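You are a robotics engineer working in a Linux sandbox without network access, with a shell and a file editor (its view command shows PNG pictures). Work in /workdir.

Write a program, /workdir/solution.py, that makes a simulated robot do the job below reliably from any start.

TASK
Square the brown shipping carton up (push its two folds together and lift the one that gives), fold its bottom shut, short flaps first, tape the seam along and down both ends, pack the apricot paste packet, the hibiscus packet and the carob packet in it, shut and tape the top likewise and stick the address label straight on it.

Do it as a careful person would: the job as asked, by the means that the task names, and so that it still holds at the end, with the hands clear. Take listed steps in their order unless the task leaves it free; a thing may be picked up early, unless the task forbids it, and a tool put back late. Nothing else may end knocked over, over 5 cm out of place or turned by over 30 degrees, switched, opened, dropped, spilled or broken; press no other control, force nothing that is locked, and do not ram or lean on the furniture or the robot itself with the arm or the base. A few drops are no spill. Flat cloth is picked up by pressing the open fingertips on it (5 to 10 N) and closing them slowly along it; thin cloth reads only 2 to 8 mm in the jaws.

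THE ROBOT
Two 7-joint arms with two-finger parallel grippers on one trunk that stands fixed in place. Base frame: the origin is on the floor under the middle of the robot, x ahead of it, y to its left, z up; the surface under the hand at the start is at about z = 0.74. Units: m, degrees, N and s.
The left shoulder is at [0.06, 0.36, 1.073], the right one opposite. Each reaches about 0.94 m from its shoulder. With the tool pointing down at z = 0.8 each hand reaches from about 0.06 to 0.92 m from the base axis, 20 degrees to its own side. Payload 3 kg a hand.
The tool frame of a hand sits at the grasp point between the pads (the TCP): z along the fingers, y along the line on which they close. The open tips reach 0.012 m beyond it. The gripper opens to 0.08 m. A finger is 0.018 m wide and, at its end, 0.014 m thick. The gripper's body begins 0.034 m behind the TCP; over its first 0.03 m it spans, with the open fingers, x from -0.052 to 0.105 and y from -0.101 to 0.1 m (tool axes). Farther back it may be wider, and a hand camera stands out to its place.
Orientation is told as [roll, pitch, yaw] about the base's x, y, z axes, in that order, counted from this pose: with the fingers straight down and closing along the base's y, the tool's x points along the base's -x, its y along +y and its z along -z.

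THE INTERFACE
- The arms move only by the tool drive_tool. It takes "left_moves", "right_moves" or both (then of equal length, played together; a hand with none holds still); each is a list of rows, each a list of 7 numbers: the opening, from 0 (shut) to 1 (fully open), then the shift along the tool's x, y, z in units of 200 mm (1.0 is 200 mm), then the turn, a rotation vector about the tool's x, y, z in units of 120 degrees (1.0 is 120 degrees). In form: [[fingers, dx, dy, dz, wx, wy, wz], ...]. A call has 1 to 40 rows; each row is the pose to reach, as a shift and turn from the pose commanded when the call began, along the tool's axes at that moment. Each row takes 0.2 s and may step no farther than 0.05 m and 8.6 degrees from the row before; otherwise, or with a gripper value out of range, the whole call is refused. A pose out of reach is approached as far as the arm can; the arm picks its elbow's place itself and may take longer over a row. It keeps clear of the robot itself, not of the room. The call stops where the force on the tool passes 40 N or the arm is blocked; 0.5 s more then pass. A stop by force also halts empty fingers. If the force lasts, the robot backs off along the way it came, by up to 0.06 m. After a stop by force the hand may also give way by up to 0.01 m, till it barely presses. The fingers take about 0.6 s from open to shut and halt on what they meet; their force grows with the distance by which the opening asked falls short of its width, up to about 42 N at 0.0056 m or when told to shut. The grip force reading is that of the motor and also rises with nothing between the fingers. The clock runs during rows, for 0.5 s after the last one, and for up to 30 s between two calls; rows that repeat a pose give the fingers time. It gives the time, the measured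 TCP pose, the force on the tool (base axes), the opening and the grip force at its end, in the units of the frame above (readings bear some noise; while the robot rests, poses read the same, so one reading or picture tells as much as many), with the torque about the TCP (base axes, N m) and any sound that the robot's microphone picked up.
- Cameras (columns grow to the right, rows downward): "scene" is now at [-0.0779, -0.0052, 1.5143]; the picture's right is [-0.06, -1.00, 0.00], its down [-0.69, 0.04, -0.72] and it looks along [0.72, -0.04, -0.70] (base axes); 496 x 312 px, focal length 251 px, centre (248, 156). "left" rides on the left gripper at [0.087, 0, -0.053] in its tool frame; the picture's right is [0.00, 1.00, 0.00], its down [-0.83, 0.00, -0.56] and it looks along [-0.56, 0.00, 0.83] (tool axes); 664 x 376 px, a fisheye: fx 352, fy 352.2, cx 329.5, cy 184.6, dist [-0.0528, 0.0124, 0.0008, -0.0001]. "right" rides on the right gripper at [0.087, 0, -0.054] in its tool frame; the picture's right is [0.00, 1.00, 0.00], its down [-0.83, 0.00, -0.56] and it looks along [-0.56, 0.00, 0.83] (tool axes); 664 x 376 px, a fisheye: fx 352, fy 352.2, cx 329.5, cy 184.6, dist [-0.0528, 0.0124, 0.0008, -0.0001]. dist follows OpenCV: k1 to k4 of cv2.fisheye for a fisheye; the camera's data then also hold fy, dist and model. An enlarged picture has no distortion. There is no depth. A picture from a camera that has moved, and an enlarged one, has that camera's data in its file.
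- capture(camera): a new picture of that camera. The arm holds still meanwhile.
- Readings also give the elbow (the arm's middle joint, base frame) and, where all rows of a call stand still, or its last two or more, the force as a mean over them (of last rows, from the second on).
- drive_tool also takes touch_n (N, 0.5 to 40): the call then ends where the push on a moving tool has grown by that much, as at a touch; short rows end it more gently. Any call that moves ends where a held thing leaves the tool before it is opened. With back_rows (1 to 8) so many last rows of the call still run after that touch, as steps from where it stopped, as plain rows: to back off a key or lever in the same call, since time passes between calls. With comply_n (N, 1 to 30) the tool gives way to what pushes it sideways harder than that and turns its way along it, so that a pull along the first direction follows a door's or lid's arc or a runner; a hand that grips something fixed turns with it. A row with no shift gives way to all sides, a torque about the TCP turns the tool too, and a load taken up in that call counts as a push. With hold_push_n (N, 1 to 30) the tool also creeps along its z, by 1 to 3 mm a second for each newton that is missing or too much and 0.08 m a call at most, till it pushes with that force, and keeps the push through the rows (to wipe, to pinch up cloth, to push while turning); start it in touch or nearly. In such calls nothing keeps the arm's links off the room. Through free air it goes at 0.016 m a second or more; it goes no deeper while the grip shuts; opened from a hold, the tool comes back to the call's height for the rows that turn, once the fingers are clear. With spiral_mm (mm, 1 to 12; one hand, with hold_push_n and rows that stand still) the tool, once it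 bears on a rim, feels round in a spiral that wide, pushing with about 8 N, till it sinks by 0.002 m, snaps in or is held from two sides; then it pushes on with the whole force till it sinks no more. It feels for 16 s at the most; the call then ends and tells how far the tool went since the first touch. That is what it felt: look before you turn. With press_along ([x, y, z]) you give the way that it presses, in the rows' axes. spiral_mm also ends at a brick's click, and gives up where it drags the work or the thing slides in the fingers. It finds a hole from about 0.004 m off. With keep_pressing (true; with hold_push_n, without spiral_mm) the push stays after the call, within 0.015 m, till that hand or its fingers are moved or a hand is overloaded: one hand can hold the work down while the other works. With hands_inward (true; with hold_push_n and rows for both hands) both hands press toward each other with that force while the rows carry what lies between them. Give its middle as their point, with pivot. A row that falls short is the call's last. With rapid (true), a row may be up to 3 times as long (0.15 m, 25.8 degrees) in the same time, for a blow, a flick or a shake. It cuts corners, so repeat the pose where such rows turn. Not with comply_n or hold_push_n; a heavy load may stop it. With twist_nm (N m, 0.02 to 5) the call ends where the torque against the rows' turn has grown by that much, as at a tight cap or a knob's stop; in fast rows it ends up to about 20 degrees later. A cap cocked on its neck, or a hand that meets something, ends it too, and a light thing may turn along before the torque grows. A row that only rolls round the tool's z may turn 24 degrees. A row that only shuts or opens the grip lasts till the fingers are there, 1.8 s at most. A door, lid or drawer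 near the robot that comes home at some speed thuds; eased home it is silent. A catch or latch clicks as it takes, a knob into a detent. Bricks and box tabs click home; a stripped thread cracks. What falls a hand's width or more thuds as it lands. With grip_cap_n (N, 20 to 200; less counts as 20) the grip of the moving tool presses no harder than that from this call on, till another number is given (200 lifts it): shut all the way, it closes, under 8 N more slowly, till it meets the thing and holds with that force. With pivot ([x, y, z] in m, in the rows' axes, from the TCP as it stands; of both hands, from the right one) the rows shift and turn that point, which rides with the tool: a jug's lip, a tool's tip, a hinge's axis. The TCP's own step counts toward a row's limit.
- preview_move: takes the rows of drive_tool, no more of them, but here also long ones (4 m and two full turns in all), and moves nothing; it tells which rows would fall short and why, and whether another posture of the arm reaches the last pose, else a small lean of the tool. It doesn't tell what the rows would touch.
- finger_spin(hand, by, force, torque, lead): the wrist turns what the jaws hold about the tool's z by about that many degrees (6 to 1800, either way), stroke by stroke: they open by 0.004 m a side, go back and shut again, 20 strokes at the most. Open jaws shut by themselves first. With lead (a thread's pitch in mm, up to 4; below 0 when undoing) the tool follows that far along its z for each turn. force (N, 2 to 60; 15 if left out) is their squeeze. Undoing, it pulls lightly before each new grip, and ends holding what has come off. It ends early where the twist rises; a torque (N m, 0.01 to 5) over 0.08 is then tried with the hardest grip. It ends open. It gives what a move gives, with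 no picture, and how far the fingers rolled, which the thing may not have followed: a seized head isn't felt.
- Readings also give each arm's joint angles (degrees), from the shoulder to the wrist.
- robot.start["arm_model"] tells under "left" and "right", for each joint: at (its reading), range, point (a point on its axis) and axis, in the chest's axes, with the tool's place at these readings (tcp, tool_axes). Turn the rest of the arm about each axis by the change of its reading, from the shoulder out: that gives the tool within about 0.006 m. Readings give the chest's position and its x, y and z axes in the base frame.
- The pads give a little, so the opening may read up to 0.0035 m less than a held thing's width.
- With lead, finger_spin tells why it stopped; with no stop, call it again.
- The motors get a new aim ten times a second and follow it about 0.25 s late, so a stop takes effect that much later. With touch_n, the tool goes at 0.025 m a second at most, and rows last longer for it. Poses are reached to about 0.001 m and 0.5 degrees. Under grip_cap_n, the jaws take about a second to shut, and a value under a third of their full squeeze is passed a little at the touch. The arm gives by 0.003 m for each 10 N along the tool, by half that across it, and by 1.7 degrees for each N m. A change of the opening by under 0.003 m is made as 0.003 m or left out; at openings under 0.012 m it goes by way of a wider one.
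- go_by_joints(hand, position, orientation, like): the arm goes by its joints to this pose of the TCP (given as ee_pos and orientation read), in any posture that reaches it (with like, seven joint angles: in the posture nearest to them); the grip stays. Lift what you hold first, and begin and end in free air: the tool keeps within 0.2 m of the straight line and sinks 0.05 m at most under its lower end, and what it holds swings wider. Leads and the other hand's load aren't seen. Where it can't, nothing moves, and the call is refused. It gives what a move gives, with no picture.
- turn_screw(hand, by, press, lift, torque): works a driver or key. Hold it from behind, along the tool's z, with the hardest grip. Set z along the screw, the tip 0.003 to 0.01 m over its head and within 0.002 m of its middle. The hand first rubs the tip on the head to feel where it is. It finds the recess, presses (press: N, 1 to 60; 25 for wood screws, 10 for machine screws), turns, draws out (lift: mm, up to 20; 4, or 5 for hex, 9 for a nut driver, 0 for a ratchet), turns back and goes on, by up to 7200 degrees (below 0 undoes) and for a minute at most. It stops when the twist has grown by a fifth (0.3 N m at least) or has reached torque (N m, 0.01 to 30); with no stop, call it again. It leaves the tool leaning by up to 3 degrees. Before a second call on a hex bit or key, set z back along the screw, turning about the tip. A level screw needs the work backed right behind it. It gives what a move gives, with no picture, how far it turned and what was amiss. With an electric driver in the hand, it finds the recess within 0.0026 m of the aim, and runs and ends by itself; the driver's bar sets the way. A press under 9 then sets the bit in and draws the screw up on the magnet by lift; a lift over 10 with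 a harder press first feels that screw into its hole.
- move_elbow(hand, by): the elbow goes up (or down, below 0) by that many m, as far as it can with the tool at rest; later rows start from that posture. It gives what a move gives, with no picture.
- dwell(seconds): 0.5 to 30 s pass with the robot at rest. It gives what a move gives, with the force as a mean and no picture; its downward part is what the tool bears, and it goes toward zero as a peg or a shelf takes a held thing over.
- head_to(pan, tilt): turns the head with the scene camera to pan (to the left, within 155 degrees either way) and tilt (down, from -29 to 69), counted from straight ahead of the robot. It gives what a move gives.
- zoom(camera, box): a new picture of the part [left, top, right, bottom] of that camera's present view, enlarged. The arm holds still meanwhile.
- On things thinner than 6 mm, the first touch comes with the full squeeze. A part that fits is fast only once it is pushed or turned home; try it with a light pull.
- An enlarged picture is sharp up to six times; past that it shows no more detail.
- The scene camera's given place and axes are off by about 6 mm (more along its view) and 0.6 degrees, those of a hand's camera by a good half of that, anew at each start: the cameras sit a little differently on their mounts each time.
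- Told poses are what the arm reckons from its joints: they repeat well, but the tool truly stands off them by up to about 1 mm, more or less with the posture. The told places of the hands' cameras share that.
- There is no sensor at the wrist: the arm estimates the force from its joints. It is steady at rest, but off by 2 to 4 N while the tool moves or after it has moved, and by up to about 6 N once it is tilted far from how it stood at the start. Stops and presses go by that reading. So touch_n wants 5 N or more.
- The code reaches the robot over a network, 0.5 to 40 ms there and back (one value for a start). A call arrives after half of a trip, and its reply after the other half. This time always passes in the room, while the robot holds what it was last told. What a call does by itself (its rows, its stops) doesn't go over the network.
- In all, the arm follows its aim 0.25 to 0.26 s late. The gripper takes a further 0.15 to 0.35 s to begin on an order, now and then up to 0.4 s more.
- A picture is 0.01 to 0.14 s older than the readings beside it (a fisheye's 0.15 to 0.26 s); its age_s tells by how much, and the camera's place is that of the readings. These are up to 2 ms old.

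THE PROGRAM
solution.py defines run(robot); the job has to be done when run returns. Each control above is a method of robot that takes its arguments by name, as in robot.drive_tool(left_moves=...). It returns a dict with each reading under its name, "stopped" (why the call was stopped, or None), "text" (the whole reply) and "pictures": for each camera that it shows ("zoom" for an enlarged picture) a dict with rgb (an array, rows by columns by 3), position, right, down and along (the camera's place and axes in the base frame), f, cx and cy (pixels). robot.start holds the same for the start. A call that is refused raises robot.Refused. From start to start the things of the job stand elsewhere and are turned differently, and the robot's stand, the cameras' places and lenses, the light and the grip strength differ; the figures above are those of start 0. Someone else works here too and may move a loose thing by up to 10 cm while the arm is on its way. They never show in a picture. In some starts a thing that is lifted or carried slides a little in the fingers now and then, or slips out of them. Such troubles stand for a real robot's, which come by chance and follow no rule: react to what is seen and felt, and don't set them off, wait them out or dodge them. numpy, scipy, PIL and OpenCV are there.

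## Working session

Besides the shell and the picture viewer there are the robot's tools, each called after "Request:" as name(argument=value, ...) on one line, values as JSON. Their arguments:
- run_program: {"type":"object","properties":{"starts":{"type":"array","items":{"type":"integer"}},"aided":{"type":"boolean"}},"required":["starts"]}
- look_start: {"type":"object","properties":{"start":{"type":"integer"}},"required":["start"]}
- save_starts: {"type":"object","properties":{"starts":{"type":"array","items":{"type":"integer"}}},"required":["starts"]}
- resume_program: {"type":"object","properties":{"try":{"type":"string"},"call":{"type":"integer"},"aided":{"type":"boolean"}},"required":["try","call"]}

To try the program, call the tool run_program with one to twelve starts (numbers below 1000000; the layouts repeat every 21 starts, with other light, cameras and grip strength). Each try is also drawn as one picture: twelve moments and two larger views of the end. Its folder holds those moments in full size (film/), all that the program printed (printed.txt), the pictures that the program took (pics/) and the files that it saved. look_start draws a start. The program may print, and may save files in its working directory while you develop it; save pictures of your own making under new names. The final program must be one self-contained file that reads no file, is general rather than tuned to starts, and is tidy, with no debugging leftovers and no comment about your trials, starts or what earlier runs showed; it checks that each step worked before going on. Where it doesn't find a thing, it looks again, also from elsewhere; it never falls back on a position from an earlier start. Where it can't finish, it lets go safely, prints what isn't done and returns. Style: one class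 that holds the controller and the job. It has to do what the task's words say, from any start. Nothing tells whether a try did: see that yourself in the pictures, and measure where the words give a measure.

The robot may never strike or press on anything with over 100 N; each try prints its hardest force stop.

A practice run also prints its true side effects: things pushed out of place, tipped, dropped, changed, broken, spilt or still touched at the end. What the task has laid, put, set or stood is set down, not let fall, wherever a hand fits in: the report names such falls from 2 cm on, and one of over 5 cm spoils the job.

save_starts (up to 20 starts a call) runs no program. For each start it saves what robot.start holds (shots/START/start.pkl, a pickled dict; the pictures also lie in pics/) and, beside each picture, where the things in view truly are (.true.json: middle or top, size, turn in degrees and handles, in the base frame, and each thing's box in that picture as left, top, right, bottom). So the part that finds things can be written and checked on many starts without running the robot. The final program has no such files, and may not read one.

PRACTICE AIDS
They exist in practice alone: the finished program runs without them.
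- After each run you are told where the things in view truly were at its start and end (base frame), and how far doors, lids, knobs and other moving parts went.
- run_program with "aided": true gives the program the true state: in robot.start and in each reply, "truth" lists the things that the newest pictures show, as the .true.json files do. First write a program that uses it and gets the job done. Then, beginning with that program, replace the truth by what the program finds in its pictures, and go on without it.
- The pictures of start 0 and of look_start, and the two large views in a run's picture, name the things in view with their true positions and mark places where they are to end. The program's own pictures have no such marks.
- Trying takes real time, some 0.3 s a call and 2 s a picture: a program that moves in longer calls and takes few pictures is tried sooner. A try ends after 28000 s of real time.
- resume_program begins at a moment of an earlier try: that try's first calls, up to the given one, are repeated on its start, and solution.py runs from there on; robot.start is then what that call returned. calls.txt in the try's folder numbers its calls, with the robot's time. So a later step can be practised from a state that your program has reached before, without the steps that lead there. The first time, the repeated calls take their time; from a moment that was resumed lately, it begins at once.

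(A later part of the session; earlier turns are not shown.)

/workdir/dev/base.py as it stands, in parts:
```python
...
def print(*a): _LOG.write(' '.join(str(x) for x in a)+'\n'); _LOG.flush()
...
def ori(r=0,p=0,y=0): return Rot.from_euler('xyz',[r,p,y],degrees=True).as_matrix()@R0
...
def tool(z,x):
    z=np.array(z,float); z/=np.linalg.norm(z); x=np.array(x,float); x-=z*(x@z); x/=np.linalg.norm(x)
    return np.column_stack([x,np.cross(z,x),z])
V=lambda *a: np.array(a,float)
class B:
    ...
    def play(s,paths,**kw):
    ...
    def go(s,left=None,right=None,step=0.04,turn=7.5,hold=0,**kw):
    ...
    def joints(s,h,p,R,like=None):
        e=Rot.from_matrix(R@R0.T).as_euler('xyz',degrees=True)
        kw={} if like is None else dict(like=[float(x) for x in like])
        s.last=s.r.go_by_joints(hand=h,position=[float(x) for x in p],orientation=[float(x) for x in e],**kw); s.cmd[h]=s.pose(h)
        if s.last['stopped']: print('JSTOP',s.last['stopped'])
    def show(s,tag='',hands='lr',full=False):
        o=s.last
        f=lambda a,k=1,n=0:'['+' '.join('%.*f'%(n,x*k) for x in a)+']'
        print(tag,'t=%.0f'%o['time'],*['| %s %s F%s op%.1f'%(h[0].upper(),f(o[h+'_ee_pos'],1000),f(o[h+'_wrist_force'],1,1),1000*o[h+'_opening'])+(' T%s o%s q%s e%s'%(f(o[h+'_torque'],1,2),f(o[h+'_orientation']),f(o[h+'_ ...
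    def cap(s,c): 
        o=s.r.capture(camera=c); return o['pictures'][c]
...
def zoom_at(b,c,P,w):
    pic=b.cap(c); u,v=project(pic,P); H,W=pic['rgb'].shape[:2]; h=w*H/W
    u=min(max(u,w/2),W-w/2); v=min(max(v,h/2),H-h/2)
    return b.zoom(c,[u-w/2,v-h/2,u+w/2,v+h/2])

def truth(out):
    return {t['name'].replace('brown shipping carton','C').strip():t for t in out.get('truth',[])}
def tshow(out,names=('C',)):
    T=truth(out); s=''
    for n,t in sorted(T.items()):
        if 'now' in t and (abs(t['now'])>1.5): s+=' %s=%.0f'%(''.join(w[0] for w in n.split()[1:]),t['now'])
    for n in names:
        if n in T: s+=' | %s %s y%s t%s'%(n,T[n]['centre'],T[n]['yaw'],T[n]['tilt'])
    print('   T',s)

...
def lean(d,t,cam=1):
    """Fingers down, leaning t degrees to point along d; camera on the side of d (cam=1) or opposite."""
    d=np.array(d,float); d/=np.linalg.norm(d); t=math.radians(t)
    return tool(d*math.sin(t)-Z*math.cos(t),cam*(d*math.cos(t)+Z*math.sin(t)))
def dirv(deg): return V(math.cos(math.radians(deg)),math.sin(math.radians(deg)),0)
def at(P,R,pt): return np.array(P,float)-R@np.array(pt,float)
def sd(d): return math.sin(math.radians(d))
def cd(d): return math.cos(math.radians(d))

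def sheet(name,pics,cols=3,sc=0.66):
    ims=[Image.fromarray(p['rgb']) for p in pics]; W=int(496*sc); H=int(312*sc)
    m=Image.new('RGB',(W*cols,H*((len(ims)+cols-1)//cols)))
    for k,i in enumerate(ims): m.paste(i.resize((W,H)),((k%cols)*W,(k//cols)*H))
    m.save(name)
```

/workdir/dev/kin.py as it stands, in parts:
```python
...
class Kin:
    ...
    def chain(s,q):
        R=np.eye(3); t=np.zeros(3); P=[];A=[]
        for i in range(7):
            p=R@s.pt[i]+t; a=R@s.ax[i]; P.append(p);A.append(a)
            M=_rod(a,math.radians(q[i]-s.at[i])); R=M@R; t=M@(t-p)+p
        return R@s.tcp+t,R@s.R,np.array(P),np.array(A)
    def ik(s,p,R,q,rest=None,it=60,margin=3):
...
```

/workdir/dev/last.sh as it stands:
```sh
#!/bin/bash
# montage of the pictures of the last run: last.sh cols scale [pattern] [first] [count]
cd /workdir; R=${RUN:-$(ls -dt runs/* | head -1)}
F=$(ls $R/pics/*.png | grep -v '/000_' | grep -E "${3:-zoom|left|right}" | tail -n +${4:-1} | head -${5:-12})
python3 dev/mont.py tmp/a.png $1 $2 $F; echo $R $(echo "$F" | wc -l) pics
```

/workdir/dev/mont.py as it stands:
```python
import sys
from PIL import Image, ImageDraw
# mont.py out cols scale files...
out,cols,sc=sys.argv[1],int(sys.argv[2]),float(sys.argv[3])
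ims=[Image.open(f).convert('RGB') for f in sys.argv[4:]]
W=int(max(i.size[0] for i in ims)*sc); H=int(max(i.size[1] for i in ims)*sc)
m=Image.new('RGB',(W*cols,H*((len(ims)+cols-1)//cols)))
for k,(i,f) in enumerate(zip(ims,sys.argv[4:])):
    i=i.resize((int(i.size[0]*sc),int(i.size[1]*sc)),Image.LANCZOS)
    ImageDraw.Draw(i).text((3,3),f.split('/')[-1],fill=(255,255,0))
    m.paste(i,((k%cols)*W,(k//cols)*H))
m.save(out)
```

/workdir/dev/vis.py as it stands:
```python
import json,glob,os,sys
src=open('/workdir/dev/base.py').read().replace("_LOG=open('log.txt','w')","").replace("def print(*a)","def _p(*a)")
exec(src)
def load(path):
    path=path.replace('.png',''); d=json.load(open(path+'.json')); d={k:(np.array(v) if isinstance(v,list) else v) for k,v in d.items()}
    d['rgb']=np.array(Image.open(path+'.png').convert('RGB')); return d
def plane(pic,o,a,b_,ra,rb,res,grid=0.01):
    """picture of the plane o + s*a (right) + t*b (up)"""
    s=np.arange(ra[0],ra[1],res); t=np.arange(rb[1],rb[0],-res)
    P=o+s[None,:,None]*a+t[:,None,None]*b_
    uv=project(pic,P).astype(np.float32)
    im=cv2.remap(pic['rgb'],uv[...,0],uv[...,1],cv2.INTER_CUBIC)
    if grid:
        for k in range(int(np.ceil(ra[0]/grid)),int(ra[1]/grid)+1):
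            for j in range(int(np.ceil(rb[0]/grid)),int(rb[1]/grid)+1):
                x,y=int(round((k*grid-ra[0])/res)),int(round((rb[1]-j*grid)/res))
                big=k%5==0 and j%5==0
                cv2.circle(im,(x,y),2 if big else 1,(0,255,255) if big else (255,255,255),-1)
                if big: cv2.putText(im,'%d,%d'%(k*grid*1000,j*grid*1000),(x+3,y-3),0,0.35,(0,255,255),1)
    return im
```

Request:
resume_program(try="012_start0", call=36, aided=true)

```text
start 0: the program ran to its end; ended at 100 s after 42 calls; force stops 2, the hardest at 48 N; side effects: none; picture: runs/013_start0/film.png
truly, at the start (base frame, m): brown shipping carton middle [0.688, 0.038, 0.742], turned -85.0 degrees; apricot paste packet middle [0.73, 0.441, 0.759], turned -1.0 degrees; brown shipping carton inside top [0.643, 0.034, 0.813], turned -85.0 degrees; hibiscus packet middle [0.729, 0.356, 0.764], turned -1.0 degrees; carob packet middle [0.727, 0.271, 0.762], turned -1.0 degrees; address label middle [0.637, -0.451, 0.815], turned -73.0 degrees; brown shipping carton back wall middle [0.7, -0.102, 0.751], turned to 178.0 degrees (shut 90.0, open 0.0); brown shipping carton back bottom flap middle [0.614, -0.109, 0.751], turned to 0.0 degrees (shut 90.0, open 0.0); brown shipping carton back top flap middle [0.786, -0.094, 0.751], turned to 0.0 degrees (shut 90.0, open 0.0); packet tray middle [0.729, 0.356, 0.746], turned -91.0 degrees; brown shipping carton front bottom flap middle [0.602, 0.03, 0.742], turned to 0.0 degrees (shut 90.0, open 0.0); brown shipping carton left wall middle [0.685, 0.073, 0.748], turned to 2.0 degrees (shut 90.0, open 0.0); brown shipping carton front top flap middle [0.774, 0.045, 0.742], turned to 0.0 degrees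 (shut 90.0, open 0.0); brown shipping carton left bottom flap middle [0.603, 0.066, 0.748], turned to 0.0 degrees (shut 90.0, open 0.0); label feeder middle [0.662, -0.443, 0.777], turned -73.0 degrees; brown shipping carton left top flap middle [0.767, 0.08, 0.748], turned to 0.0 degrees (shut 90.0, open 0.0)
truly, at the end (base frame, m): brown shipping carton middle [0.686, 0.025, 0.742], turned -84.0 degrees; apricot paste packet middle [0.73, 0.441, 0.759], turned -1.0 degrees; brown shipping carton inside top [0.642, 0.021, 0.813], turned -84.0 degrees; hibiscus packet middle [0.729, 0.356, 0.764], turned -1.0 degrees; carob packet middle [0.727, 0.271, 0.762], turned -1.0 degrees; address label middle [0.637, -0.451, 0.815], turned -73.0 degrees; brown shipping carton back wall middle [0.686, 0.031, 0.885], turned to 87.8 degrees (shut 90.0, open 0.0); brown shipping carton right wall middle [0.696, -0.078, 0.814], turned to 92.2 degrees (shut 90.0, open 0.0); brown shipping carton back top flap middle [0.772, 0.039, 0.885], turned to 0.0 degrees (shut 90.0, open 0.0); brown shipping carton back bottom flap middle [0.6, 0.023, 0.885], turned to 0.0 degrees (shut 90.0, open 0.0); brown shipping carton right top flap middle [0.778, -0.07, 0.814], turned to 0.0 degrees (shut 90.0, open 0.0); brown shipping carton right bottom flap middle [0.614, -0.086, 0.814], turned to 0.0 degrees (shut 90.0, open 0.0); brown shipping carton left wall middle [0.676, 0.134, 0.814], turned to 92.2 degrees (shut 90.0, open 0.0); brown shipping carton front bottom flap middle [0.6, 0.017, 0.742], turned to 0.6 degrees (shut 90.0, open 0.0); brown shipping carton front top flap middle [0.772, 0.034, 0.742], turned to 0.2 degrees (shut 90.0, open 0.0); brown shipping carton left top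 flap middle [0.758, 0.142, 0.814], turned to -0.0 degrees (shut 90.0, open 0.0)
truly, parts that move: brown shipping carton back wall turns from 90 (shut) to 0 (open) degrees: 178 at the start, 44.9 to 178 on the way, 87.8 at the end; brown shipping carton back bottom flap turns from 90 (shut) to 0 (open) degrees: 0 at the start, 0 to 0 on the way, 0 at the end; brown shipping carton back top flap turns from 90 (shut) to 0 (open) degrees: 0 at the start, 0 to 0 on the way, 0 at the end; brown shipping carton front bottom flap turns from 90 (shut) to 0 (open) degrees: 0 at the start, 0 to 0.6 on the way, 0.6 at the end; brown shipping carton left wall turns from 90 (shut) to 0 (open) degrees: 2 at the start, 2 to 135.1 on the way, 92.2 at the end; brown shipping carton front top flap turns from 90 (shut) to 0 (open) degrees: 0 at the start, 0 to 0.2 on the way, 0.2 at the end; brown shipping carton left bottom flap turns from 90 (shut) to 0 (open) degrees: 0 at the start, 0 to 0 on the way, -0 at the end; brown shipping carton left top flap turns from 90 (shut) to 0 (open) degrees: 0 at the start, 0 to 0 on the way, -0 at the end
```

```bash
cd /workdir; cat $(ls -dt runs/* | head -1)/log.txt
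```

```text
109.1/0 [0.689, 0.031, 0.742] t=56 | R [701 -106 892] F[-2.6 -4.0 11.8] op56.1
top 44.9/0 [0.692, 0.041, 0.742] t=67 | R [692 49 859] F[-1.2 -12.8 36.6] op56.0
   T  bw=91 lw=89 rw=89 | C [0.688, 0.027, 0.742] y-85.0 t0
90.8/0 [0.688, 0.027, 0.742] t=79 | R [696 -67 900] F[-4.6 -1.1 12.7] op56.0
NOTE ['stopped in row 3 (right hand): the force on the tool passed its limit at 43 N (the readings are from after the stop); the commanded pose is ']
NOTE ['stopped in row 5 (right hand): the force on the tool passed its limit at 48 N (the readings are from after the stop); the commanded pose is ']
top 45.0/0 [0.695, 0.043, 0.742] t=89 | R [695 50 859] F[-1.9 -1.8 5.6] op56.1
   T  bw=88 lw=92 rw=92 | C [0.686, 0.025, 0.742] y-84.0 t0
```

```bash
cd /workdir; cat > dev/e7.py <<'E'
def frame(out):
    T=truth(out); c=V(*T['C']['centre']); c[2]=0.74; u=dirv(T['C']['yaw']); return c,u,np.cross(Z,u)
def fl(out): return truth(out).get('C back bottom flap',{}).get('now')
def run(robot):
    b=B(robot); o=robot.capture(camera='scene'); c,u,v=frame(o)
    RR=lean(-u,8); RL=lean(u,10,-1); top=0.1475
    b.go(right=(c+0.085*u-0.09*v+0.19*Z,RR,0),left=(c-0.098*u+0.2*Z,RL,0.7))
    b.go(left=(c-0.098*u+(top+0.008)*Z,),step=0.01); b.show('hold')
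    H=c+0.085*u-0.0505*v+(top-0.0035)*Z
    def tip(a):
        d=-v*cd(a)-Z*sd(a); n=Z*cd(a)-v*sd(a)
        return H+0.035*d+0.0035*n-0.012*v+0.011*Z
    for top_a,wait in ((30,3),(60,0),(60,4),(90,0),(90,4),(90,10),(120,4),(135,4)):
        b.go(right=(tip(0)+0.01*Z,))
        path=[(tip(a),RR,0) for a in np.linspace(0,top_a,top_a//10+1)]
        b.play({'right':path})
        if wait: b.last=robot.dwell(seconds=wait)
        a=fl(b.last); b.show('%d %s'%(top_a,a),'r')
        b.play({'right':path[::-1]}); b.go(right=(tip(0)+0.01*Z,),hold=3); print('   rest',fl(b.last))
    tshow(robot.dwell(seconds=20))
    zoom_at(b,'scene',c+0.07*Z,160)
E
cat dev/base.py dev/e7.py > solution.py; tail -1 runs/013*/calls.txt
```

```text
78 99.7 s capture
```

Request:
resume_program(try="013_start0", call=78, aided=true)

```text
start 0: the program ran to its end; ended at 211 s after 44 calls; force stops 2, the hardest at 48 N; side effects: parcel back is still touched; picture: runs/014_start0/film.png
truly, at the start (base frame, m): brown shipping carton middle [0.688, 0.038, 0.742], turned -85.0 degrees; apricot paste packet middle [0.73, 0.441, 0.759], turned -1.0 degrees; brown shipping carton inside top [0.643, 0.034, 0.813], turned -85.0 degrees; hibiscus packet middle [0.729, 0.356, 0.764], turned -1.0 degrees; carob packet middle [0.727, 0.271, 0.762], turned -1.0 degrees; address label middle [0.637, -0.451, 0.815], turned -73.0 degrees; brown shipping carton back wall middle [0.7, -0.102, 0.751], turned to 178.0 degrees (shut 90.0, open 0.0); brown shipping carton back bottom flap middle [0.614, -0.109, 0.751], turned to 0.0 degrees (shut 90.0, open 0.0); brown shipping carton back top flap middle [0.786, -0.094, 0.751], turned to 0.0 degrees (shut 90.0, open 0.0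); packet tray middle [0.729, 0.356, 0.746], turned -91.0 degrees; brown shipping carton front bottom flap middle [0.602, 0.03, 0.742], turned to 0.0 degrees (shut 90.0, open 0.0); brown shipping carton left wall middle [0.685, 0.073, 0.748], turned to 2.0 degrees (shut 90.0, open 0.0); brown shipping carton front top flap middle [0.774, 0.045, 0.742], turned to 0.0 degrees (shut 90.0, open 0.0); brown shipping carton left bottom flap middle [0.603, 0.066, 0.748], turned to 0.0 degrees (shut 90.0, open 0.0); label feeder middle [0.662, -0.443, 0.777], turned -73.0 degrees; brown shipping carton left top flap middle [0.767, 0.08, 0.748], turned to 0.0 degrees (shut 90.0, open 0.0)
truly, at the end (base frame, m): brown shipping carton middle [0.729, 0.051, 0.742], turned -59.0 degrees; apricot paste packet middle [0.73, 0.441, 0.759], turned -1.0 degrees; hibiscus packet middle [0.729, 0.356, 0.764], turned -1.0 degrees; carob packet middle [0.727, 0.271, 0.762], turned -1.0 degrees; address label middle [0.637, -0.451, 0.815], turned -73.0 degrees; brown shipping carton back wall middle [0.725, 0.058, 0.885], turned to 87.0 degrees (shut 90.0, open 0.0); brown shipping carton left wall middle [0.672, 0.146, 0.813], turned to 93.1 degrees (shut 90.0, open 0.0); brown shipping carton back bottom flap middle [0.654, 0.016, 0.867], turned to 30.2 degrees (shut 90.0, open 0.0); brown shipping carton left bottom flap middle [0.601, 0.105, 0.813], turned to -0.5 degrees (shut 90.0, open 0.0); brown shipping carton back top flap middle [0.799, 0.102, 0.885], turned to 0.0 degrees (shut 90.0, open 0.0); brown shipping carton left top flap middle [0.743, 0.188, 0.813], turned to -0.0 degrees (shut 90.0, open 0.0); brown shipping carton right bottom flap middle [0.71, -0.079, 0.813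], turned to 0.0 degrees (shut 90.0, open 0.0); brown shipping carton front bottom flap middle [0.654, 0.007, 0.742], turned to 0.6 degrees (shut 90.0, open 0.0); brown shipping carton front top flap middle [0.803, 0.095, 0.742], turned to 0.2 degrees (shut 90.0, open 0.0); brown shipping carton right wall middle [0.781, -0.037, 0.814], turned to 93.1 degrees (shut 90.0, open 0.0); brown shipping carton right top flap middle [0.852, 0.004, 0.814], turned to 0.0 degrees (shut 90.0, open 0.0)
truly, parts that move: brown shipping carton back wall turns from 90 (shut) to 0 (open) degrees: 178 at the start, 44.9 to 178 on the way, 87 at the end; brown shipping carton back bottom flap turns from 90 (shut) to 0 (open) degrees: 0 at the start, 0 to 63.8 on the way, 30.2 at the end; brown shipping carton back top flap turns from 90 (shut) to 0 (open) degrees: 0 at the start, 0 to 0 on the way, 0 at the end; brown shipping carton front bottom flap turns from 90 (shut) to 0 (open) degrees: 0 at the start, 0 to 0.6 on the way, 0.6 at the end; brown shipping carton left wall turns from 90 (shut) to 0 (open) degrees: 2 at the start, 2 to 135.1 on the way, 93.1 at the end; brown shipping carton front top flap turns from 90 (shut) to 0 (open) degrees: 0 at the start, 0 to 0.2 on the way, 0.2 at the end; brown shipping carton left bottom flap turns from 90 (shut) to 0 (open) degrees: 0 at the start, -0.6 to 0 on the way, -0.5 at the end; brown shipping carton left top flap turns from 90 (shut) to 0 (open) degrees: 0 at the start, 0 to 0 on the way, -0 at the end
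```

```bash
cd /workdir; cat $(ls -dt runs/* | head -1)/log.txt
```

```text
hold t=103 | L [675 122 900] F[-0.9 -1.3 10.7] op56.2 | R [605 -69 930] F[0.7 -1.4 -1.2] op0.0
30 22.1 t=109 | R [601 -69 885] F[-3.5 -1.8 9.0] op0.0
   rest 9.1
60 51.6 t=114 | R [612 -68 871] F[-4.4 -2.4 8.2] op0.0
   rest 23.5
60 51.1 t=125 | R [612 -68 870] F[-3.1 -1.0 6.5] op0.0
   rest 27.5
90 63.8 t=131 | R [629 -67 863] F[-5.6 -1.1 7.3] op0.0
   rest 31.0
90 52.1 t=143 | R [629 -67 861] F[-2.4 -2.5 2.0] op0.0
   rest 31.0
90 43.9 t=161 | R [629 -67 860] F[-0.5 -1.5 -0.5] op0.0
   rest 31.0
120 40.3 t=173 | R [647 -64 863] F[-0.9 -2.4 -0.9] op0.0
   rest 31.0
135 30.2 t=186 | R [655 -64 868] F[-0.7 -2.1 -1.1] op0.0
   rest 30.2
   T  bbf=30 bw=87 lw=93 | C [0.729, 0.051, 0.742] y-59.0 t0
```

```bash
cd /workdir; cat > dev/t5.py <<'E'
exec(open('/workdir/dev/vis.py').read()); exec(open('dev/kin.py').read())
import pickle
d=pickle.load(open('shots/0/start.pkl','rb'))
K={h:Kin(d,h) for h in ('left','right')}
ROLLER=V(0.141,-0.053,0); GRIP=V(-0.055,-0.016,0.007)
def gunpose(P,t,lean,cam=-1):
    a=-Z*cd(lean)-t*sd(lean); b=-t*cd(lean)+Z*sd(lean); G=np.column_stack([a,b,np.cross(a,b)])
    return P+G@(GRIP-ROLLER), tool(-G[:,2],cam*a)
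rng=np.random.default_rng(0); k=K['left']
def sols(p,R):
    S=[]
    for i in range(25):
        q,e=k.ik(p,R,rng.uniform(k.lo,k.hi)*V(.5,.8,.5,1,1,1,1) if i else k.at,it=80)
        if e<1e-3:
            el=k.chain(q)[2][3]; S.append((el[2],q,el))
    S.sort(key=lambda s:-s[0]); return S
for yaw in (96,45,0):
    t=dirv(yaw); c=V(0.686,0.025,0.74)
    for P,l in ((c-0.121*t+0.09*Z,0),(c+0.16*Z,10),(c+0.121*t+0.09*Z,58)):
        S=sols(*gunpose(P,t,l)); print(yaw,l,len(S),*[(np.round(s[1]).astype(int).tolist(),np.round(s[2],2).tolist()) for s in S[:1]+S[len(S)//2:][:1]])
E
python3 dev/t5.py; python3 - <<'E'
import pickle,numpy as np
d=pickle.load(open('/workdir/shots/0/start.pkl','rb'))
for k,v in d['arm_model']['left'].items(): print(k,v)
E
```

```text
96 0 15 ([46, 40, 1, 88, -115, 62, -45], [0.24, 0.17, 1.26]) ([65, 43, -25, 87, -104, 52, -42], [0.2, 0.13, 1.25])
96 10 18 ([37, 16, 0, 115, -125, 56, -28], [0.19, 0.26, 1.36]) ([99, 43, -75, 111, -110, 27, -11], [0.1, 0.12, 1.29])
96 58 11 ([24, 13, -12, 141, -160, 65, 52], [0.2, 0.31, 1.36]) ([57, 18, -44, 140, -157, 61, 60], [0.19, 0.26, 1.35])
45 0 0
45 10 9 ([34, 12, -10, 118, 151, 45, 34], [0.19, 0.29, 1.36]) ([-4, 14, 30, 117, 150, 41, 26], [0.21, 0.33, 1.36])
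45 58 6 ([-31, 60, 50, 82, 101, 33, 84], [0.35, 0.46, 1.18]) ([-33, 63, 55, 82, 97, 30, 83], [0.35, 0.47, 1.17])
0 0 15 ([10, 12, 6, 133, 103, 80, 34], [0.2, 0.33, 1.36]) ([-36, 21, 55, 132, 95, 67, 32], [0.22, 0.4, 1.35])
0 10 12 ([14, 26, -2, 102, 98, 81, 62], [0.27, 0.31, 1.32]) ([-119, -44, 117, 104, 126, 106, 70], [0.24, 0.18, 1.27])
0 58 0
at [-0.28, -1.24, -0.24, 128.78, 0.01, 52.52, -0.52]
range [[-164.0, 164.0], [-99.0, 99.0], [-164.0, 164.0], [6.0, 174.0], [-164.0, 164.0], [-33.0, 179.0], [-209.0, 119.0]]
point [[0.06, 0.36, 0.0], [0.06, 0.36, 0.0], [0.0531, 0.36, 0.3159], [0.1356, 0.3607, 0.3177], [0.4904, 0.3639, 0.1492], [0.4904, 0.3639, 0.1492], [0.5782, 0.3647, 0.0421]]
axis [[0.0, 0.0, -1.0], [-0.0049, 1.0, 0.0], [0.0217, 0.0001, -0.9998], [-0.0091, 1.0, -0.0001], [-0.7929, -0.0072, 0.6093], [-0.0092, 1.0, -0.0002], [0.0011, 0.0002, 1.0]]
slides [False, False, False, False, False, False, False]
tcp [0.5781, 0.3647, -0.0579]
tool_axes [[-1.0, -0.0001, 0.0011], [-0.0001, 1.0, -0.0002], [-0.0011, -0.0002, -1.0]]
```

```bash
cd /workdir; cat >> dev/base.py <<'E'
ROLLER=V(0.141,-0.053,0); GRIP=V(-0.055,-0.016,0.007)
def gunpose(P,t,lean,cam=-1):
    a=-Z*cd(lean)-t*sd(lean); b=-t*cd(lean)+Z*sd(lean); G=np.column_stack([a,b,np.cross(a,b)])
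    return P+G@(GRIP-ROLLER), tool(-G[:,2],cam*a)
def frame(out):
    T=truth(out); c=V(*T['C']['centre']); c[2]=0.74; u=dirv(T['C']['yaw']); return c,u,np.cross(Z,u)
E
cat > dev/e8.py <<'E'
def run(robot):
    b=B(robot); o=robot.capture(camera='scene'); c,u,v=frame(o); t=-u; top=0.1475
    b.go(left=(V(0.8,0.3,0.92),ori(0,-10,0)),right=(V(0.72,-0.3,1.0),lean(dirv(90),40,1)))
    T=truth(robot.capture(camera='left'))['red tape gun']
    g=V(*T['centre']); g[2]=0.769; a=dirv(T['yaw']); bb=np.cross(Z,a)
    R=tool(-Z*cd(10)+bb*sd(10),-a); P=g+GRIP[0]*a-0.016*bb+0.006*Z
    b.go(left=(P-0.07*R[:,2],R,1)); b.go(left=(P,),step=0.015)
    b.go(left=(P,R,0),hold=5); b.go(left=(P+0.05*Z-0.01*bb,),step=0.01); b.go(left=(V(0.7,0.3,1.1),)); b.show('up','l',True)
    S=c+(top+0.0125)*Z-0.07*t
    b.joints('left',*gunpose(S+0.08*Z,t,10),like=[37,16,0,115,-125,56,-28]); b.last=robot.dwell(seconds=1); b.show('over','l',True)
    o=robot.capture(camera='scene'); print(truth(o).get('red tape gun'))
    b.go(left=gunpose(S+0.015*Z,t,10)); b.cap('right'); b.cap('left')
    b.go(left=gunpose(S-0.01*Z,t,10),step=0.002,touch_n=6); b.show('touch','l',True); print(gunpose(S,t,10)[0])
    zoom_at(b,'right',S+0.02*Z+0.04*t,200)
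    for k in range(4):
        b.go(left=(b.cmd['left'][0]+0.03*t,),step=0.005); b.show('draw','l',True); tshow(b.last)
        if k%2: zoom_at(b,'right',S+0.02*Z+0.04*t,200); zoom_at(b,'scene',S+0.04*Z+0.06*t,110)
    print(robot.capture(camera='scene')['text'][-1500:])
E
cat dev/base.py dev/e8.py > solution.py
```

```text
(no output)
```

Request:
resume_program(try="013_start0", call=78, aided=true)

```text
start 0: the program ran to its end; ended at 133 s after 30 calls; force stops 0; side effects: parcel gun is still touched; picture: runs/015_start0/film.png
truly, at the start (base frame, m): brown shipping carton middle [0.688, 0.038, 0.742], turned -85.0 degrees; apricot paste packet middle [0.73, 0.441, 0.759], turned -1.0 degrees; brown shipping carton inside top [0.643, 0.034, 0.813], turned -85.0 degrees; hibiscus packet middle [0.729, 0.356, 0.764], turned -1.0 degrees; carob packet middle [0.727, 0.271, 0.762], turned -1.0 degrees; address label middle [0.637, -0.451, 0.815], turned -73.0 degrees; brown shipping carton back wall middle [0.7, -0.102, 0.751], turned to 178.0 degrees (shut 90.0, open 0.0); brown shipping carton back bottom flap middle [0.614, -0.109, 0.751], turned to 0.0 degrees (shut 90.0, open 0.0); brown shipping carton back top flap middle [0.786, -0.094, 0.751], turned to 0.0 degrees (shut 90.0, open 0.0); packet tray middle [0.729, 0.356, 0.746], turned -91.0 degrees; brown shipping carton front bottom flap middle [0.602, 0.03, 0.742], turned to 0.0 degrees (shut 90.0, open 0.0); brown shipping carton left wall middle [0.685, 0.073, 0.748], turned to 2.0 degrees (shut 90.0, open 0.0); brown shipping carton front top flap middle [0.774, 0.045, 0.742], turned to 0.0 degrees (shut 90.0, open 0.0); brown shipping carton left bottom flap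 middle [0.603, 0.066, 0.748], turned to 0.0 degrees (shut 90.0, open 0.0); label feeder middle [0.662, -0.443, 0.777], turned -73.0 degrees; brown shipping carton left top flap middle [0.767, 0.08, 0.748], turned to 0.0 degrees (shut 90.0, open 0.0)
truly, at the end (base frame, m): brown shipping carton middle [0.672, 0.027, 0.742], turned -78.0 degrees; apricot paste packet middle [0.73, 0.441, 0.759], turned -1.0 degrees; hibiscus packet middle [0.729, 0.356, 0.764], turned -1.0 degrees; carob packet middle [0.727, 0.271, 0.762], turned -1.0 degrees; address label middle [0.637, -0.451, 0.815], turned -73.0 degrees; red tape gun middle [0.683, 0.045, 1.047], turned -86.0 degrees; brown shipping carton back wall middle [0.669, 0.04, 0.885], turned to 84.8 degrees (shut 90.0, open 0.0); brown shipping carton back top flap middle [0.754, 0.057, 0.885], turned to -0.0 degrees (shut 90.0, open 0.0); brown shipping carton back bottom flap middle [0.585, 0.023, 0.885], turned to 0.0 degrees (shut 90.0, open 0.0); label feeder middle [0.662, -0.443, 0.777], turned -73.0 degrees; brown shipping carton left wall middle [0.649, 0.138, 0.813], turned to 95.2 degrees (shut 90.0, open 0.0); brown shipping carton right wall middle [0.692, -0.071, 0.814], turned to 95.2 degrees (shut 90.0, open 0.0); brown shipping carton right bottom flap middle [0.611, -0.088, 0.813], turned to 0.0 degrees (shut 90.0, open 0.0); brown shipping carton left top flap middle [0.73, 0.155, 0.813], turned to -0.0 degrees (shut 90.0, open 0.0); brown shipping carton left bottom flap middle [0.568, 0.122, 0.813], turned to -0.0 degrees (shut 90.0, open 0.0); brown shipping carton right top flap middle [0.773, -0.054, 0.813], turned to 0.0 degrees (shut 90.0, open 0.0)
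truly, parts that move: brown shipping carton back wall turns from 90 (shut) to 0 (open) degrees: 178 at the start, 83.5 to 178 on the way, 84.8 at the end; brown shipping carton back bottom flap turns from 90 (shut) to 0 (open) degrees: 0 at the start, 0 to 0 on the way, 0 at the end; brown shipping carton back top flap turns from 90 (shut) to 0 (open) degrees: 0 at the start, 0 to 0 on the way, -0 at the end; brown shipping carton front bottom flap turns from 90 (shut) to 0 (open) degrees: 0 at the start, 0 to 0.7 on the way, 0.7 at the end; brown shipping carton left wall turns from 90 (shut) to 0 (open) degrees: 2 at the start, 2 to 96.5 on the way, 95.2 at the end; brown shipping carton front top flap turns from 90 (shut) to 0 (open) degrees: 0 at the start, 0 to 0.2 on the way, 0.2 at the end; brown shipping carton left bottom flap turns from 90 (shut) to 0 (open) degrees: 0 at the start, 0 to 0 on the way, -0 at the end; brown shipping carton left top flap turns from 90 (shut) to 0 (open) degrees: 0 at the start, 0 to 0 on the way, -0 at the end
```

```bash
cd /workdir; cut -c1-260 $(ls -dt runs/* | head -1)/log.txt | head -30; dev/last.sh 4 0.5
```

```text
up t=116 | L [700 300 1100] F[0.1 2.4 -4.1] op21.9 T[0.09 0.01 -0.35] o[10 0 -91] q[-15 11 22 104 -6 56 -82] e[20 36 137]
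over t=121 | L [686 -48 1179] F[2.5 0.2 -7.2] op21.9 T[0.14 -0.25 -0.02] o[90 80 -83] q[47 18 -7 102 -113 52 -42] e[18 24 135]
{'name': 'red tape gun', 'centre': [0.695, -0.073, 1.128], 'size': [0.307, 0.125, 0.058], 'yaw': -85.0, 'tilt': 90, 'foot_top_z': [0.966, 1.29], 'handles': [[0.692, -0.04, 1.217]]}
NOTE ["stopped in row 11 (left hand): the force on the tool changed by as much as was asked; the commanded pose now lies on the row's line, as far "]
touch t=125 | L [687 -48 1099] F[1.5 0.3 -3.3] op21.9 T[0.18 -0.06 0.08] o[90 80 -84] q[47 23 -6 104 -118 56 -33] e[20 22 133]
[ 0.6866065  -0.04773791  1.0994473 ]
draw t=128 | L [683 -18 1099] F[0.7 -1.1 -0.8] op21.9 T[0.14 -0.09 0.05] o[90 80 -84] q[46 20 -7 109 -121 55 -30] e[20 23 134]
   T  bw=91 rw=89 | C [0.672, 0.027, 0.742] y-78.0 t0
draw t=129 | L [681 12 1098] F[2.0 -1.9 -0.9] op21.9 T[0.11 -0.08 0.14] o[90 80 -84] q[45 17 -8 113 -123 55 -28] e[19 25 135]
   T  bw=84 rw=96 | C [0.672, 0.027, 0.742] y-78.0 t0
draw t=131 | L [678 41 1098] F[0.1 -0.7 -2.9] op21.9 T[0.12 -0.12 -0.17] o[90 80 -84] q[44 14 -9 118 -126 54 -26] e[18 26 136]
   T  bw=84 lw=96 rw=96 | C [0.672, 0.027, 0.742] y-78.0 t0
draw t=133 | L [674 71 1098] F[0.7 -0.9 -4.6] op21.9 T[0.19 -0.21 -0.07] o[90 80 -84] q[43 11 -10 121 -129 53 -24] e[17 28 137]
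   T  bw=85 lw=95 rw=95 | C [0.672, 0.027, 0.742] y-78.0 t0
taken
runs/015_start0 11 pics
```

View /workdir/tmp/a.png

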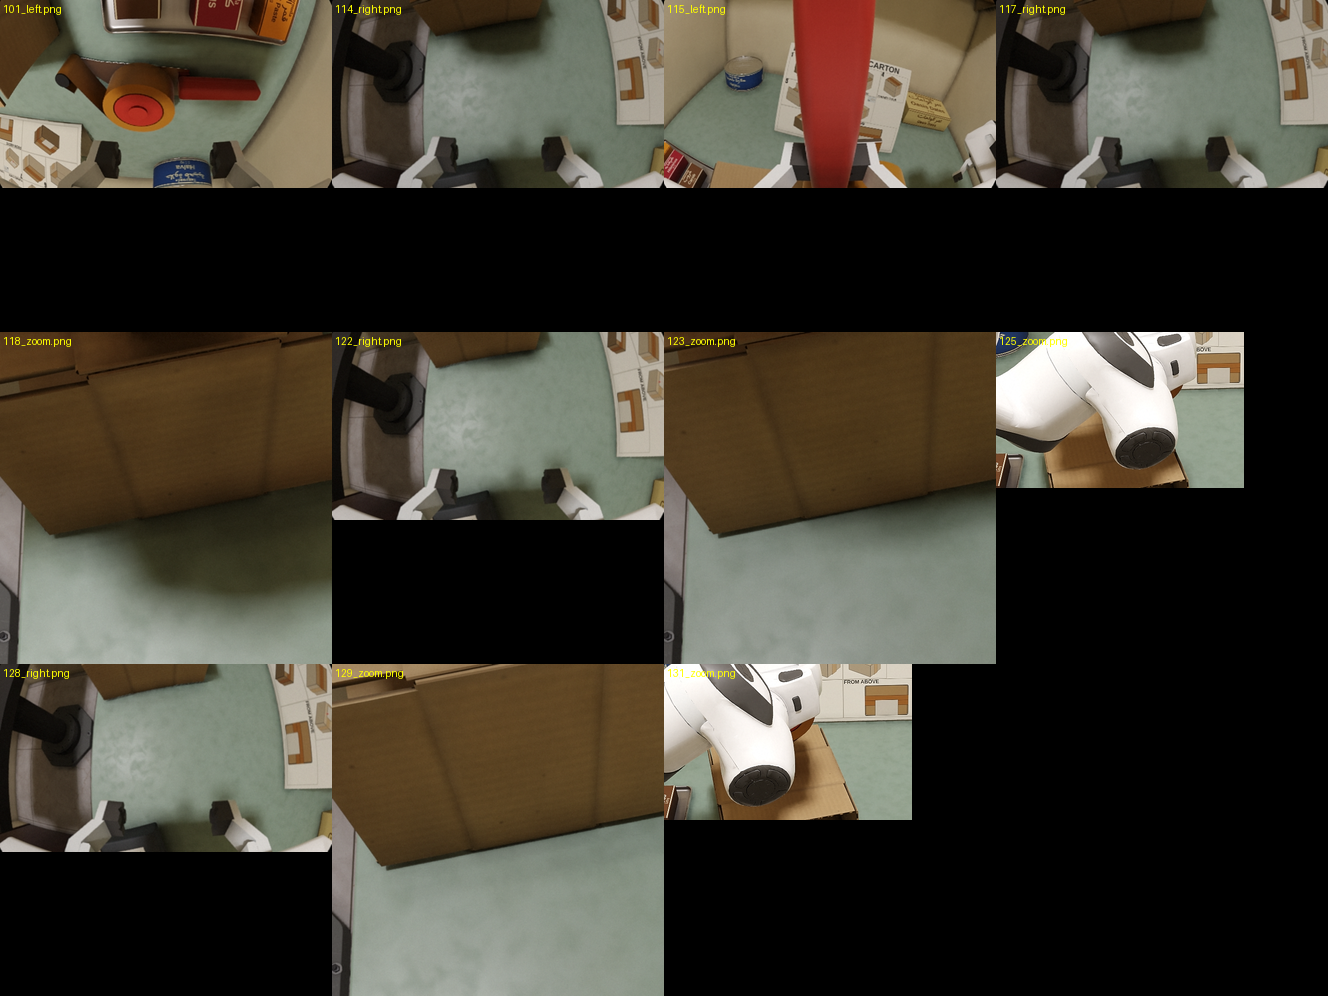

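```bash
cd /workdir; cat >> dev/base.py <<'E'
def view(P,target,up=1):
    """tool pose that puts the hand camera at P looking at target; up=1: camera above the fingers"""
    al=np.array(target,float)-P; al/=np.linalg.norm(al); dn=-Z*up-al*(al@(-Z*up)); dn/=np.linalg.norm(dn)
    R=tool(0.83*al-0.56*(-dn) if False else 0.83*al-0.56*dn,-0.56*al-0.83*dn); return at(P,R,(0.087,0,-0.053)),R
E
tail -1 runs/015*/calls.txt
cat > dev/e9.py <<'E'
def run(robot):
    b=B(robot); o=robot.capture(camera='scene'); c,u,v=frame(o); t=dirv(96); top=0.1475; b.op['left']=0
    S=V(0.686,0.025,0.74)+(top+0.0125)*Z+0.05*t
    b.go(right=(V(0.72,-0.3,1.05),))
    p,R=view(V(0.85,-0.14,0.96),S-0.04*t,-1); print(p,R)
    b.joints('right',p,R); b.show('view','r',True); pics=[]
    def look(tag):
        b.show(tag,'l',True); tshow(b.last); o=robot.capture(camera='right'); pics.append(o['pictures']['right'])
    look('start')
    b.go(left=gunpose(S+0.02*t+0.015*Z,t,10),step=0.005); look('lift')
    b.go(left=gunpose(S+0.05*t+0.03*Z,t,10),step=0.005); look('lift2')
    for l in (-10,-30,-45):
        b.go(left=gunpose(S+0.05*t+0.03*Z,t,l),step=0.01); look('tip %d'%l)
    sheet('s.png',pics,3,0.9)
E
cat dev/base.py dev/e9.py > solution.py
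```

```text
108 133.1 s capture
```

Request:
resume_program(try="015_start0", call=108, aided=true)

```text
start 0: the program crashed; ended at 135 s after 3 calls; force stops 0; side effects: parcel gun is still touched; picture: runs/016_start0/film.png
truly, at the start (base frame, m): brown shipping carton middle [0.688, 0.038, 0.742], turned -85.0 degrees; apricot paste packet middle [0.73, 0.441, 0.759], turned -1.0 degrees; brown shipping carton inside top [0.643, 0.034, 0.813], turned -85.0 degrees; hibiscus packet middle [0.729, 0.356, 0.764], turned -1.0 degrees; carob packet middle [0.727, 0.271, 0.762], turned -1.0 degrees; address label middle [0.637, -0.451, 0.815], turned -73.0 degrees; brown shipping carton back wall middle [0.7, -0.102, 0.751], turned to 178.0 degrees (shut 90.0, open 0.0); brown shipping carton back bottom flap middle [0.614, -0.109, 0.751], turned to 0.0 degrees (shut 90.0, open 0.0); brown shipping carton back top flap middle [0.786, -0.094, 0.751], turned to 0.0 degrees (shut 90.0, open 0.0); packet tray middle [0.729, 0.356, 0.746], turned -91.0 degrees; brown shipping carton front bottom flap middle [0.602, 0.03, 0.742], turned to 0.0 degrees (shut 90.0, open 0.0); brown shipping carton left wall middle [0.685, 0.073, 0.748], turned to 2.0 degrees (shut 90.0, open 0.0); brown shipping carton front top flap middle [0.774, 0.045, 0.742], turned to 0.0 degrees (shut 90.0, open 0.0); brown shipping carton left bottom flap middle [0.603, 0.066, 0.748], turned to 0.0 degrees (shut 90.0, open 0.0); label feeder middle [0.662, -0.443, 0.777], turned -73.0 degrees; brown shipping carton left top flap middle [0.767, 0.08, 0.748], turned to 0.0 degrees (shut 90.0, open 0.0)
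truly, at the end (base frame, m): brown shipping carton middle [0.672, 0.027, 0.742], turned -78.0 degrees; apricot paste packet middle [0.73, 0.441, 0.759], turned -1.0 degrees; hibiscus packet middle [0.729, 0.356, 0.764], turned -1.0 degrees; carob packet middle [0.727, 0.271, 0.762], turned -1.0 degrees; address label middle [0.637, -0.451, 0.815], turned -73.0 degrees; red tape gun middle [0.683, 0.045, 1.046], turned -85.0 degrees; brown shipping carton back wall middle [0.669, 0.042, 0.885], turned to 84.1 degrees (shut 90.0, open 0.0); brown shipping carton back top flap middle [0.754, 0.059, 0.885], turned to -0.0 degrees (shut 90.0, open 0.0); brown shipping carton back bottom flap middle [0.584, 0.024, 0.885], turned to 0.0 degrees (shut 90.0, open 0.0); brown shipping carton left wall middle [0.649, 0.139, 0.813], turned to 95.9 degrees (shut 90.0, open 0.0); brown shipping carton left top flap middle [0.73, 0.156, 0.813], turned to -0.0 degrees (shut 90.0, open 0.0); brown shipping carton left bottom flap middle [0.568, 0.122, 0.813], turned to -0.0 degrees (shut 90.0, open 0.0); label feeder middle [0.662, -0.443, 0.777], turned -73.0 degrees; brown shipping carton right wall middle [0.692, -0.07, 0.814], turned to 95.9 degrees (shut 90.0, open 0.0); brown shipping carton right top flap middle [0.773, -0.054, 0.813], turned to 0.0 degrees (shut 90.0, open 0.0); brown shipping carton right bottom flap middle [0.611, -0.087, 0.813], turned to 0.0 degrees (shut 90.0, open 0.0)
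truly, parts that move: brown shipping carton back wall turns from 90 (shut) to 0 (open) degrees: 178 at the start, 81.5 to 178 on the way, 84.1 at the end; brown shipping carton back bottom flap turns from 90 (shut) to 0 (open) degrees: 0 at the start, 0 to 0 on the way, 0 at the end; brown shipping carton back top flap turns from 90 (shut) to 0 (open) degrees: 0 at the start, 0 to 0 on the way, -0 at the end; brown shipping carton front bottom flap turns from 90 (shut) to 0 (open) degrees: 0 at the start, 0 to 0.6 on the way, 0.6 at the end; brown shipping carton left wall turns from 90 (shut) to 0 (open) degrees: 2 at the start, 2 to 98.5 on the way, 95.9 at the end; brown shipping carton front top flap turns from 90 (shut) to 0 (open) degrees: 0 at the start, 0 to 0 on the way, 0 at the end; brown shipping carton left bottom flap turns from 90 (shut) to 0 (open) degrees: 0 at the start, 0 to 0 on the way, -0 at the end; brown shipping carton left top flap turns from 90 (shut) to 0 (open) degrees: 0 at the start, 0 to 0 on the way, -0 at the end
Traceback (most recent call last):
  File "solution.py", line 112, in run
    b.joints('right',p,R); b.show('view','r',True); pics=[]
    ~~~~~~~~^^^^^^^^^^^^^
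  File "solution.py", line 51, in joints
    s.last=s.r.go_by_joints(hand=h,position=[float(x) for x in p],orientation=[float(x) for x in e],**kw); s.cmd[h]=s.pose(h)
           ~~~~~~~~~~~~~~~~^^^^^^^^^^^^^^^^^^^^^^^^^^^^^^^^^^^^^^^^^^^^^^^^^^^^^^^^^^^^^^^^^^^^^^^^^^^^^^
Refused: it found no way there; nothing moved
```

```bash
cd /workdir; R=$(ls -dt runs/* | head -1); cut -c1-200 $R/log.txt | head -30; cp $R/s.png tmp/a.png
```

```text
[ 0.78129334 -0.0671721   0.97880137] [[ 5.10086142e-01 -7.27388204e-01 -4.59040879e-01]
 [-5.40682710e-01 -6.86226202e-01  4.86575592e-01]
 [-6.68935225e-01  2.77555756e-17 -7.43320701e-01]]cp: cannot stat 'runs/016_start0/s.png': No such file or directory
```

View /workdir/tmp/a.png

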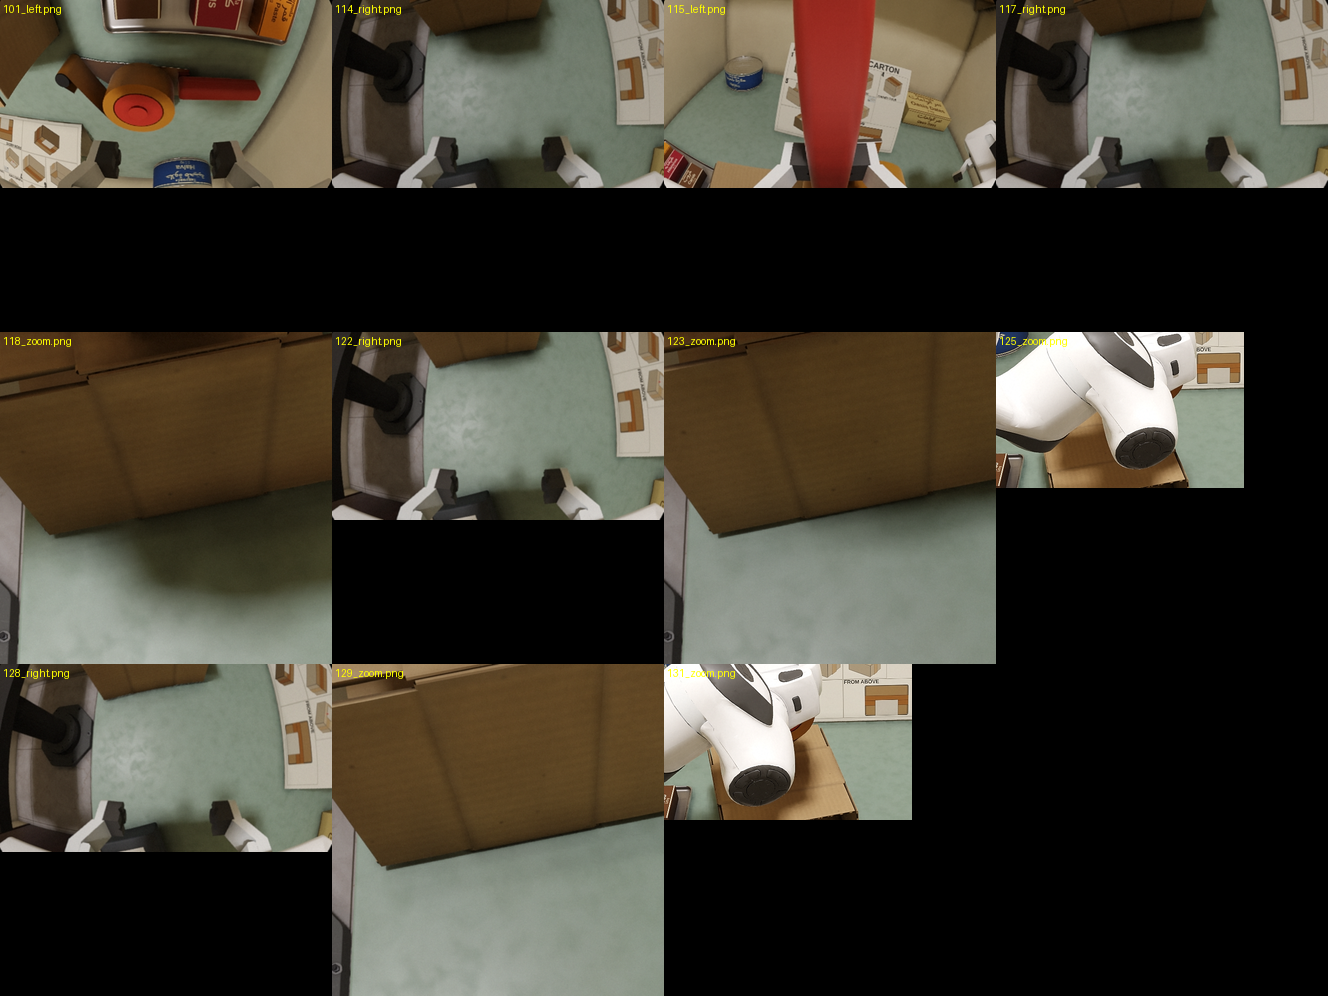

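```bash
cd /workdir; python3 - <<'E'
s=open('dev/e9.py').read()
s=s.replace("    p,R=view(V(0.85,-0.14,0.96),S-0.04*t,-1); print(p,R)\n    b.joints('right',p,R);","    b.go(right=(V(0.72,-0.3,1.05),ori(0,0,0))); b.go(right=(V(0.76,-0.15,1.0),lean(dirv(100),35,-1)));")
s=s.replace("o=robot.capture(camera='right'); pics.append(o['pictures']['right'])","pics.append(zoom_at(b,'right',S,150))")
open('dev/e9.py','w').write(s)
s=open('dev/base.py').read()
s=s.replace("W=int(496*sc); H=int(312*sc)","W=int(496*sc); H=int(W*ims[0].size[1]/ims[0].size[0])")
open('dev/base.py','w').write(s)
E
cat dev/base.py dev/e9.py > solution.py
cat > dev/out.sh <<'E'
#!/bin/bash
cd /workdir; R=$(ls -dt runs/* | head -1); cut -c1-${1:-220} $R/log.txt | head -${2:-60}; rm -f tmp/a.png; cp $R/s.png tmp/a.png 2>/dev/null
E
chmod +x dev/out.sh
```

```text
(no output)
```

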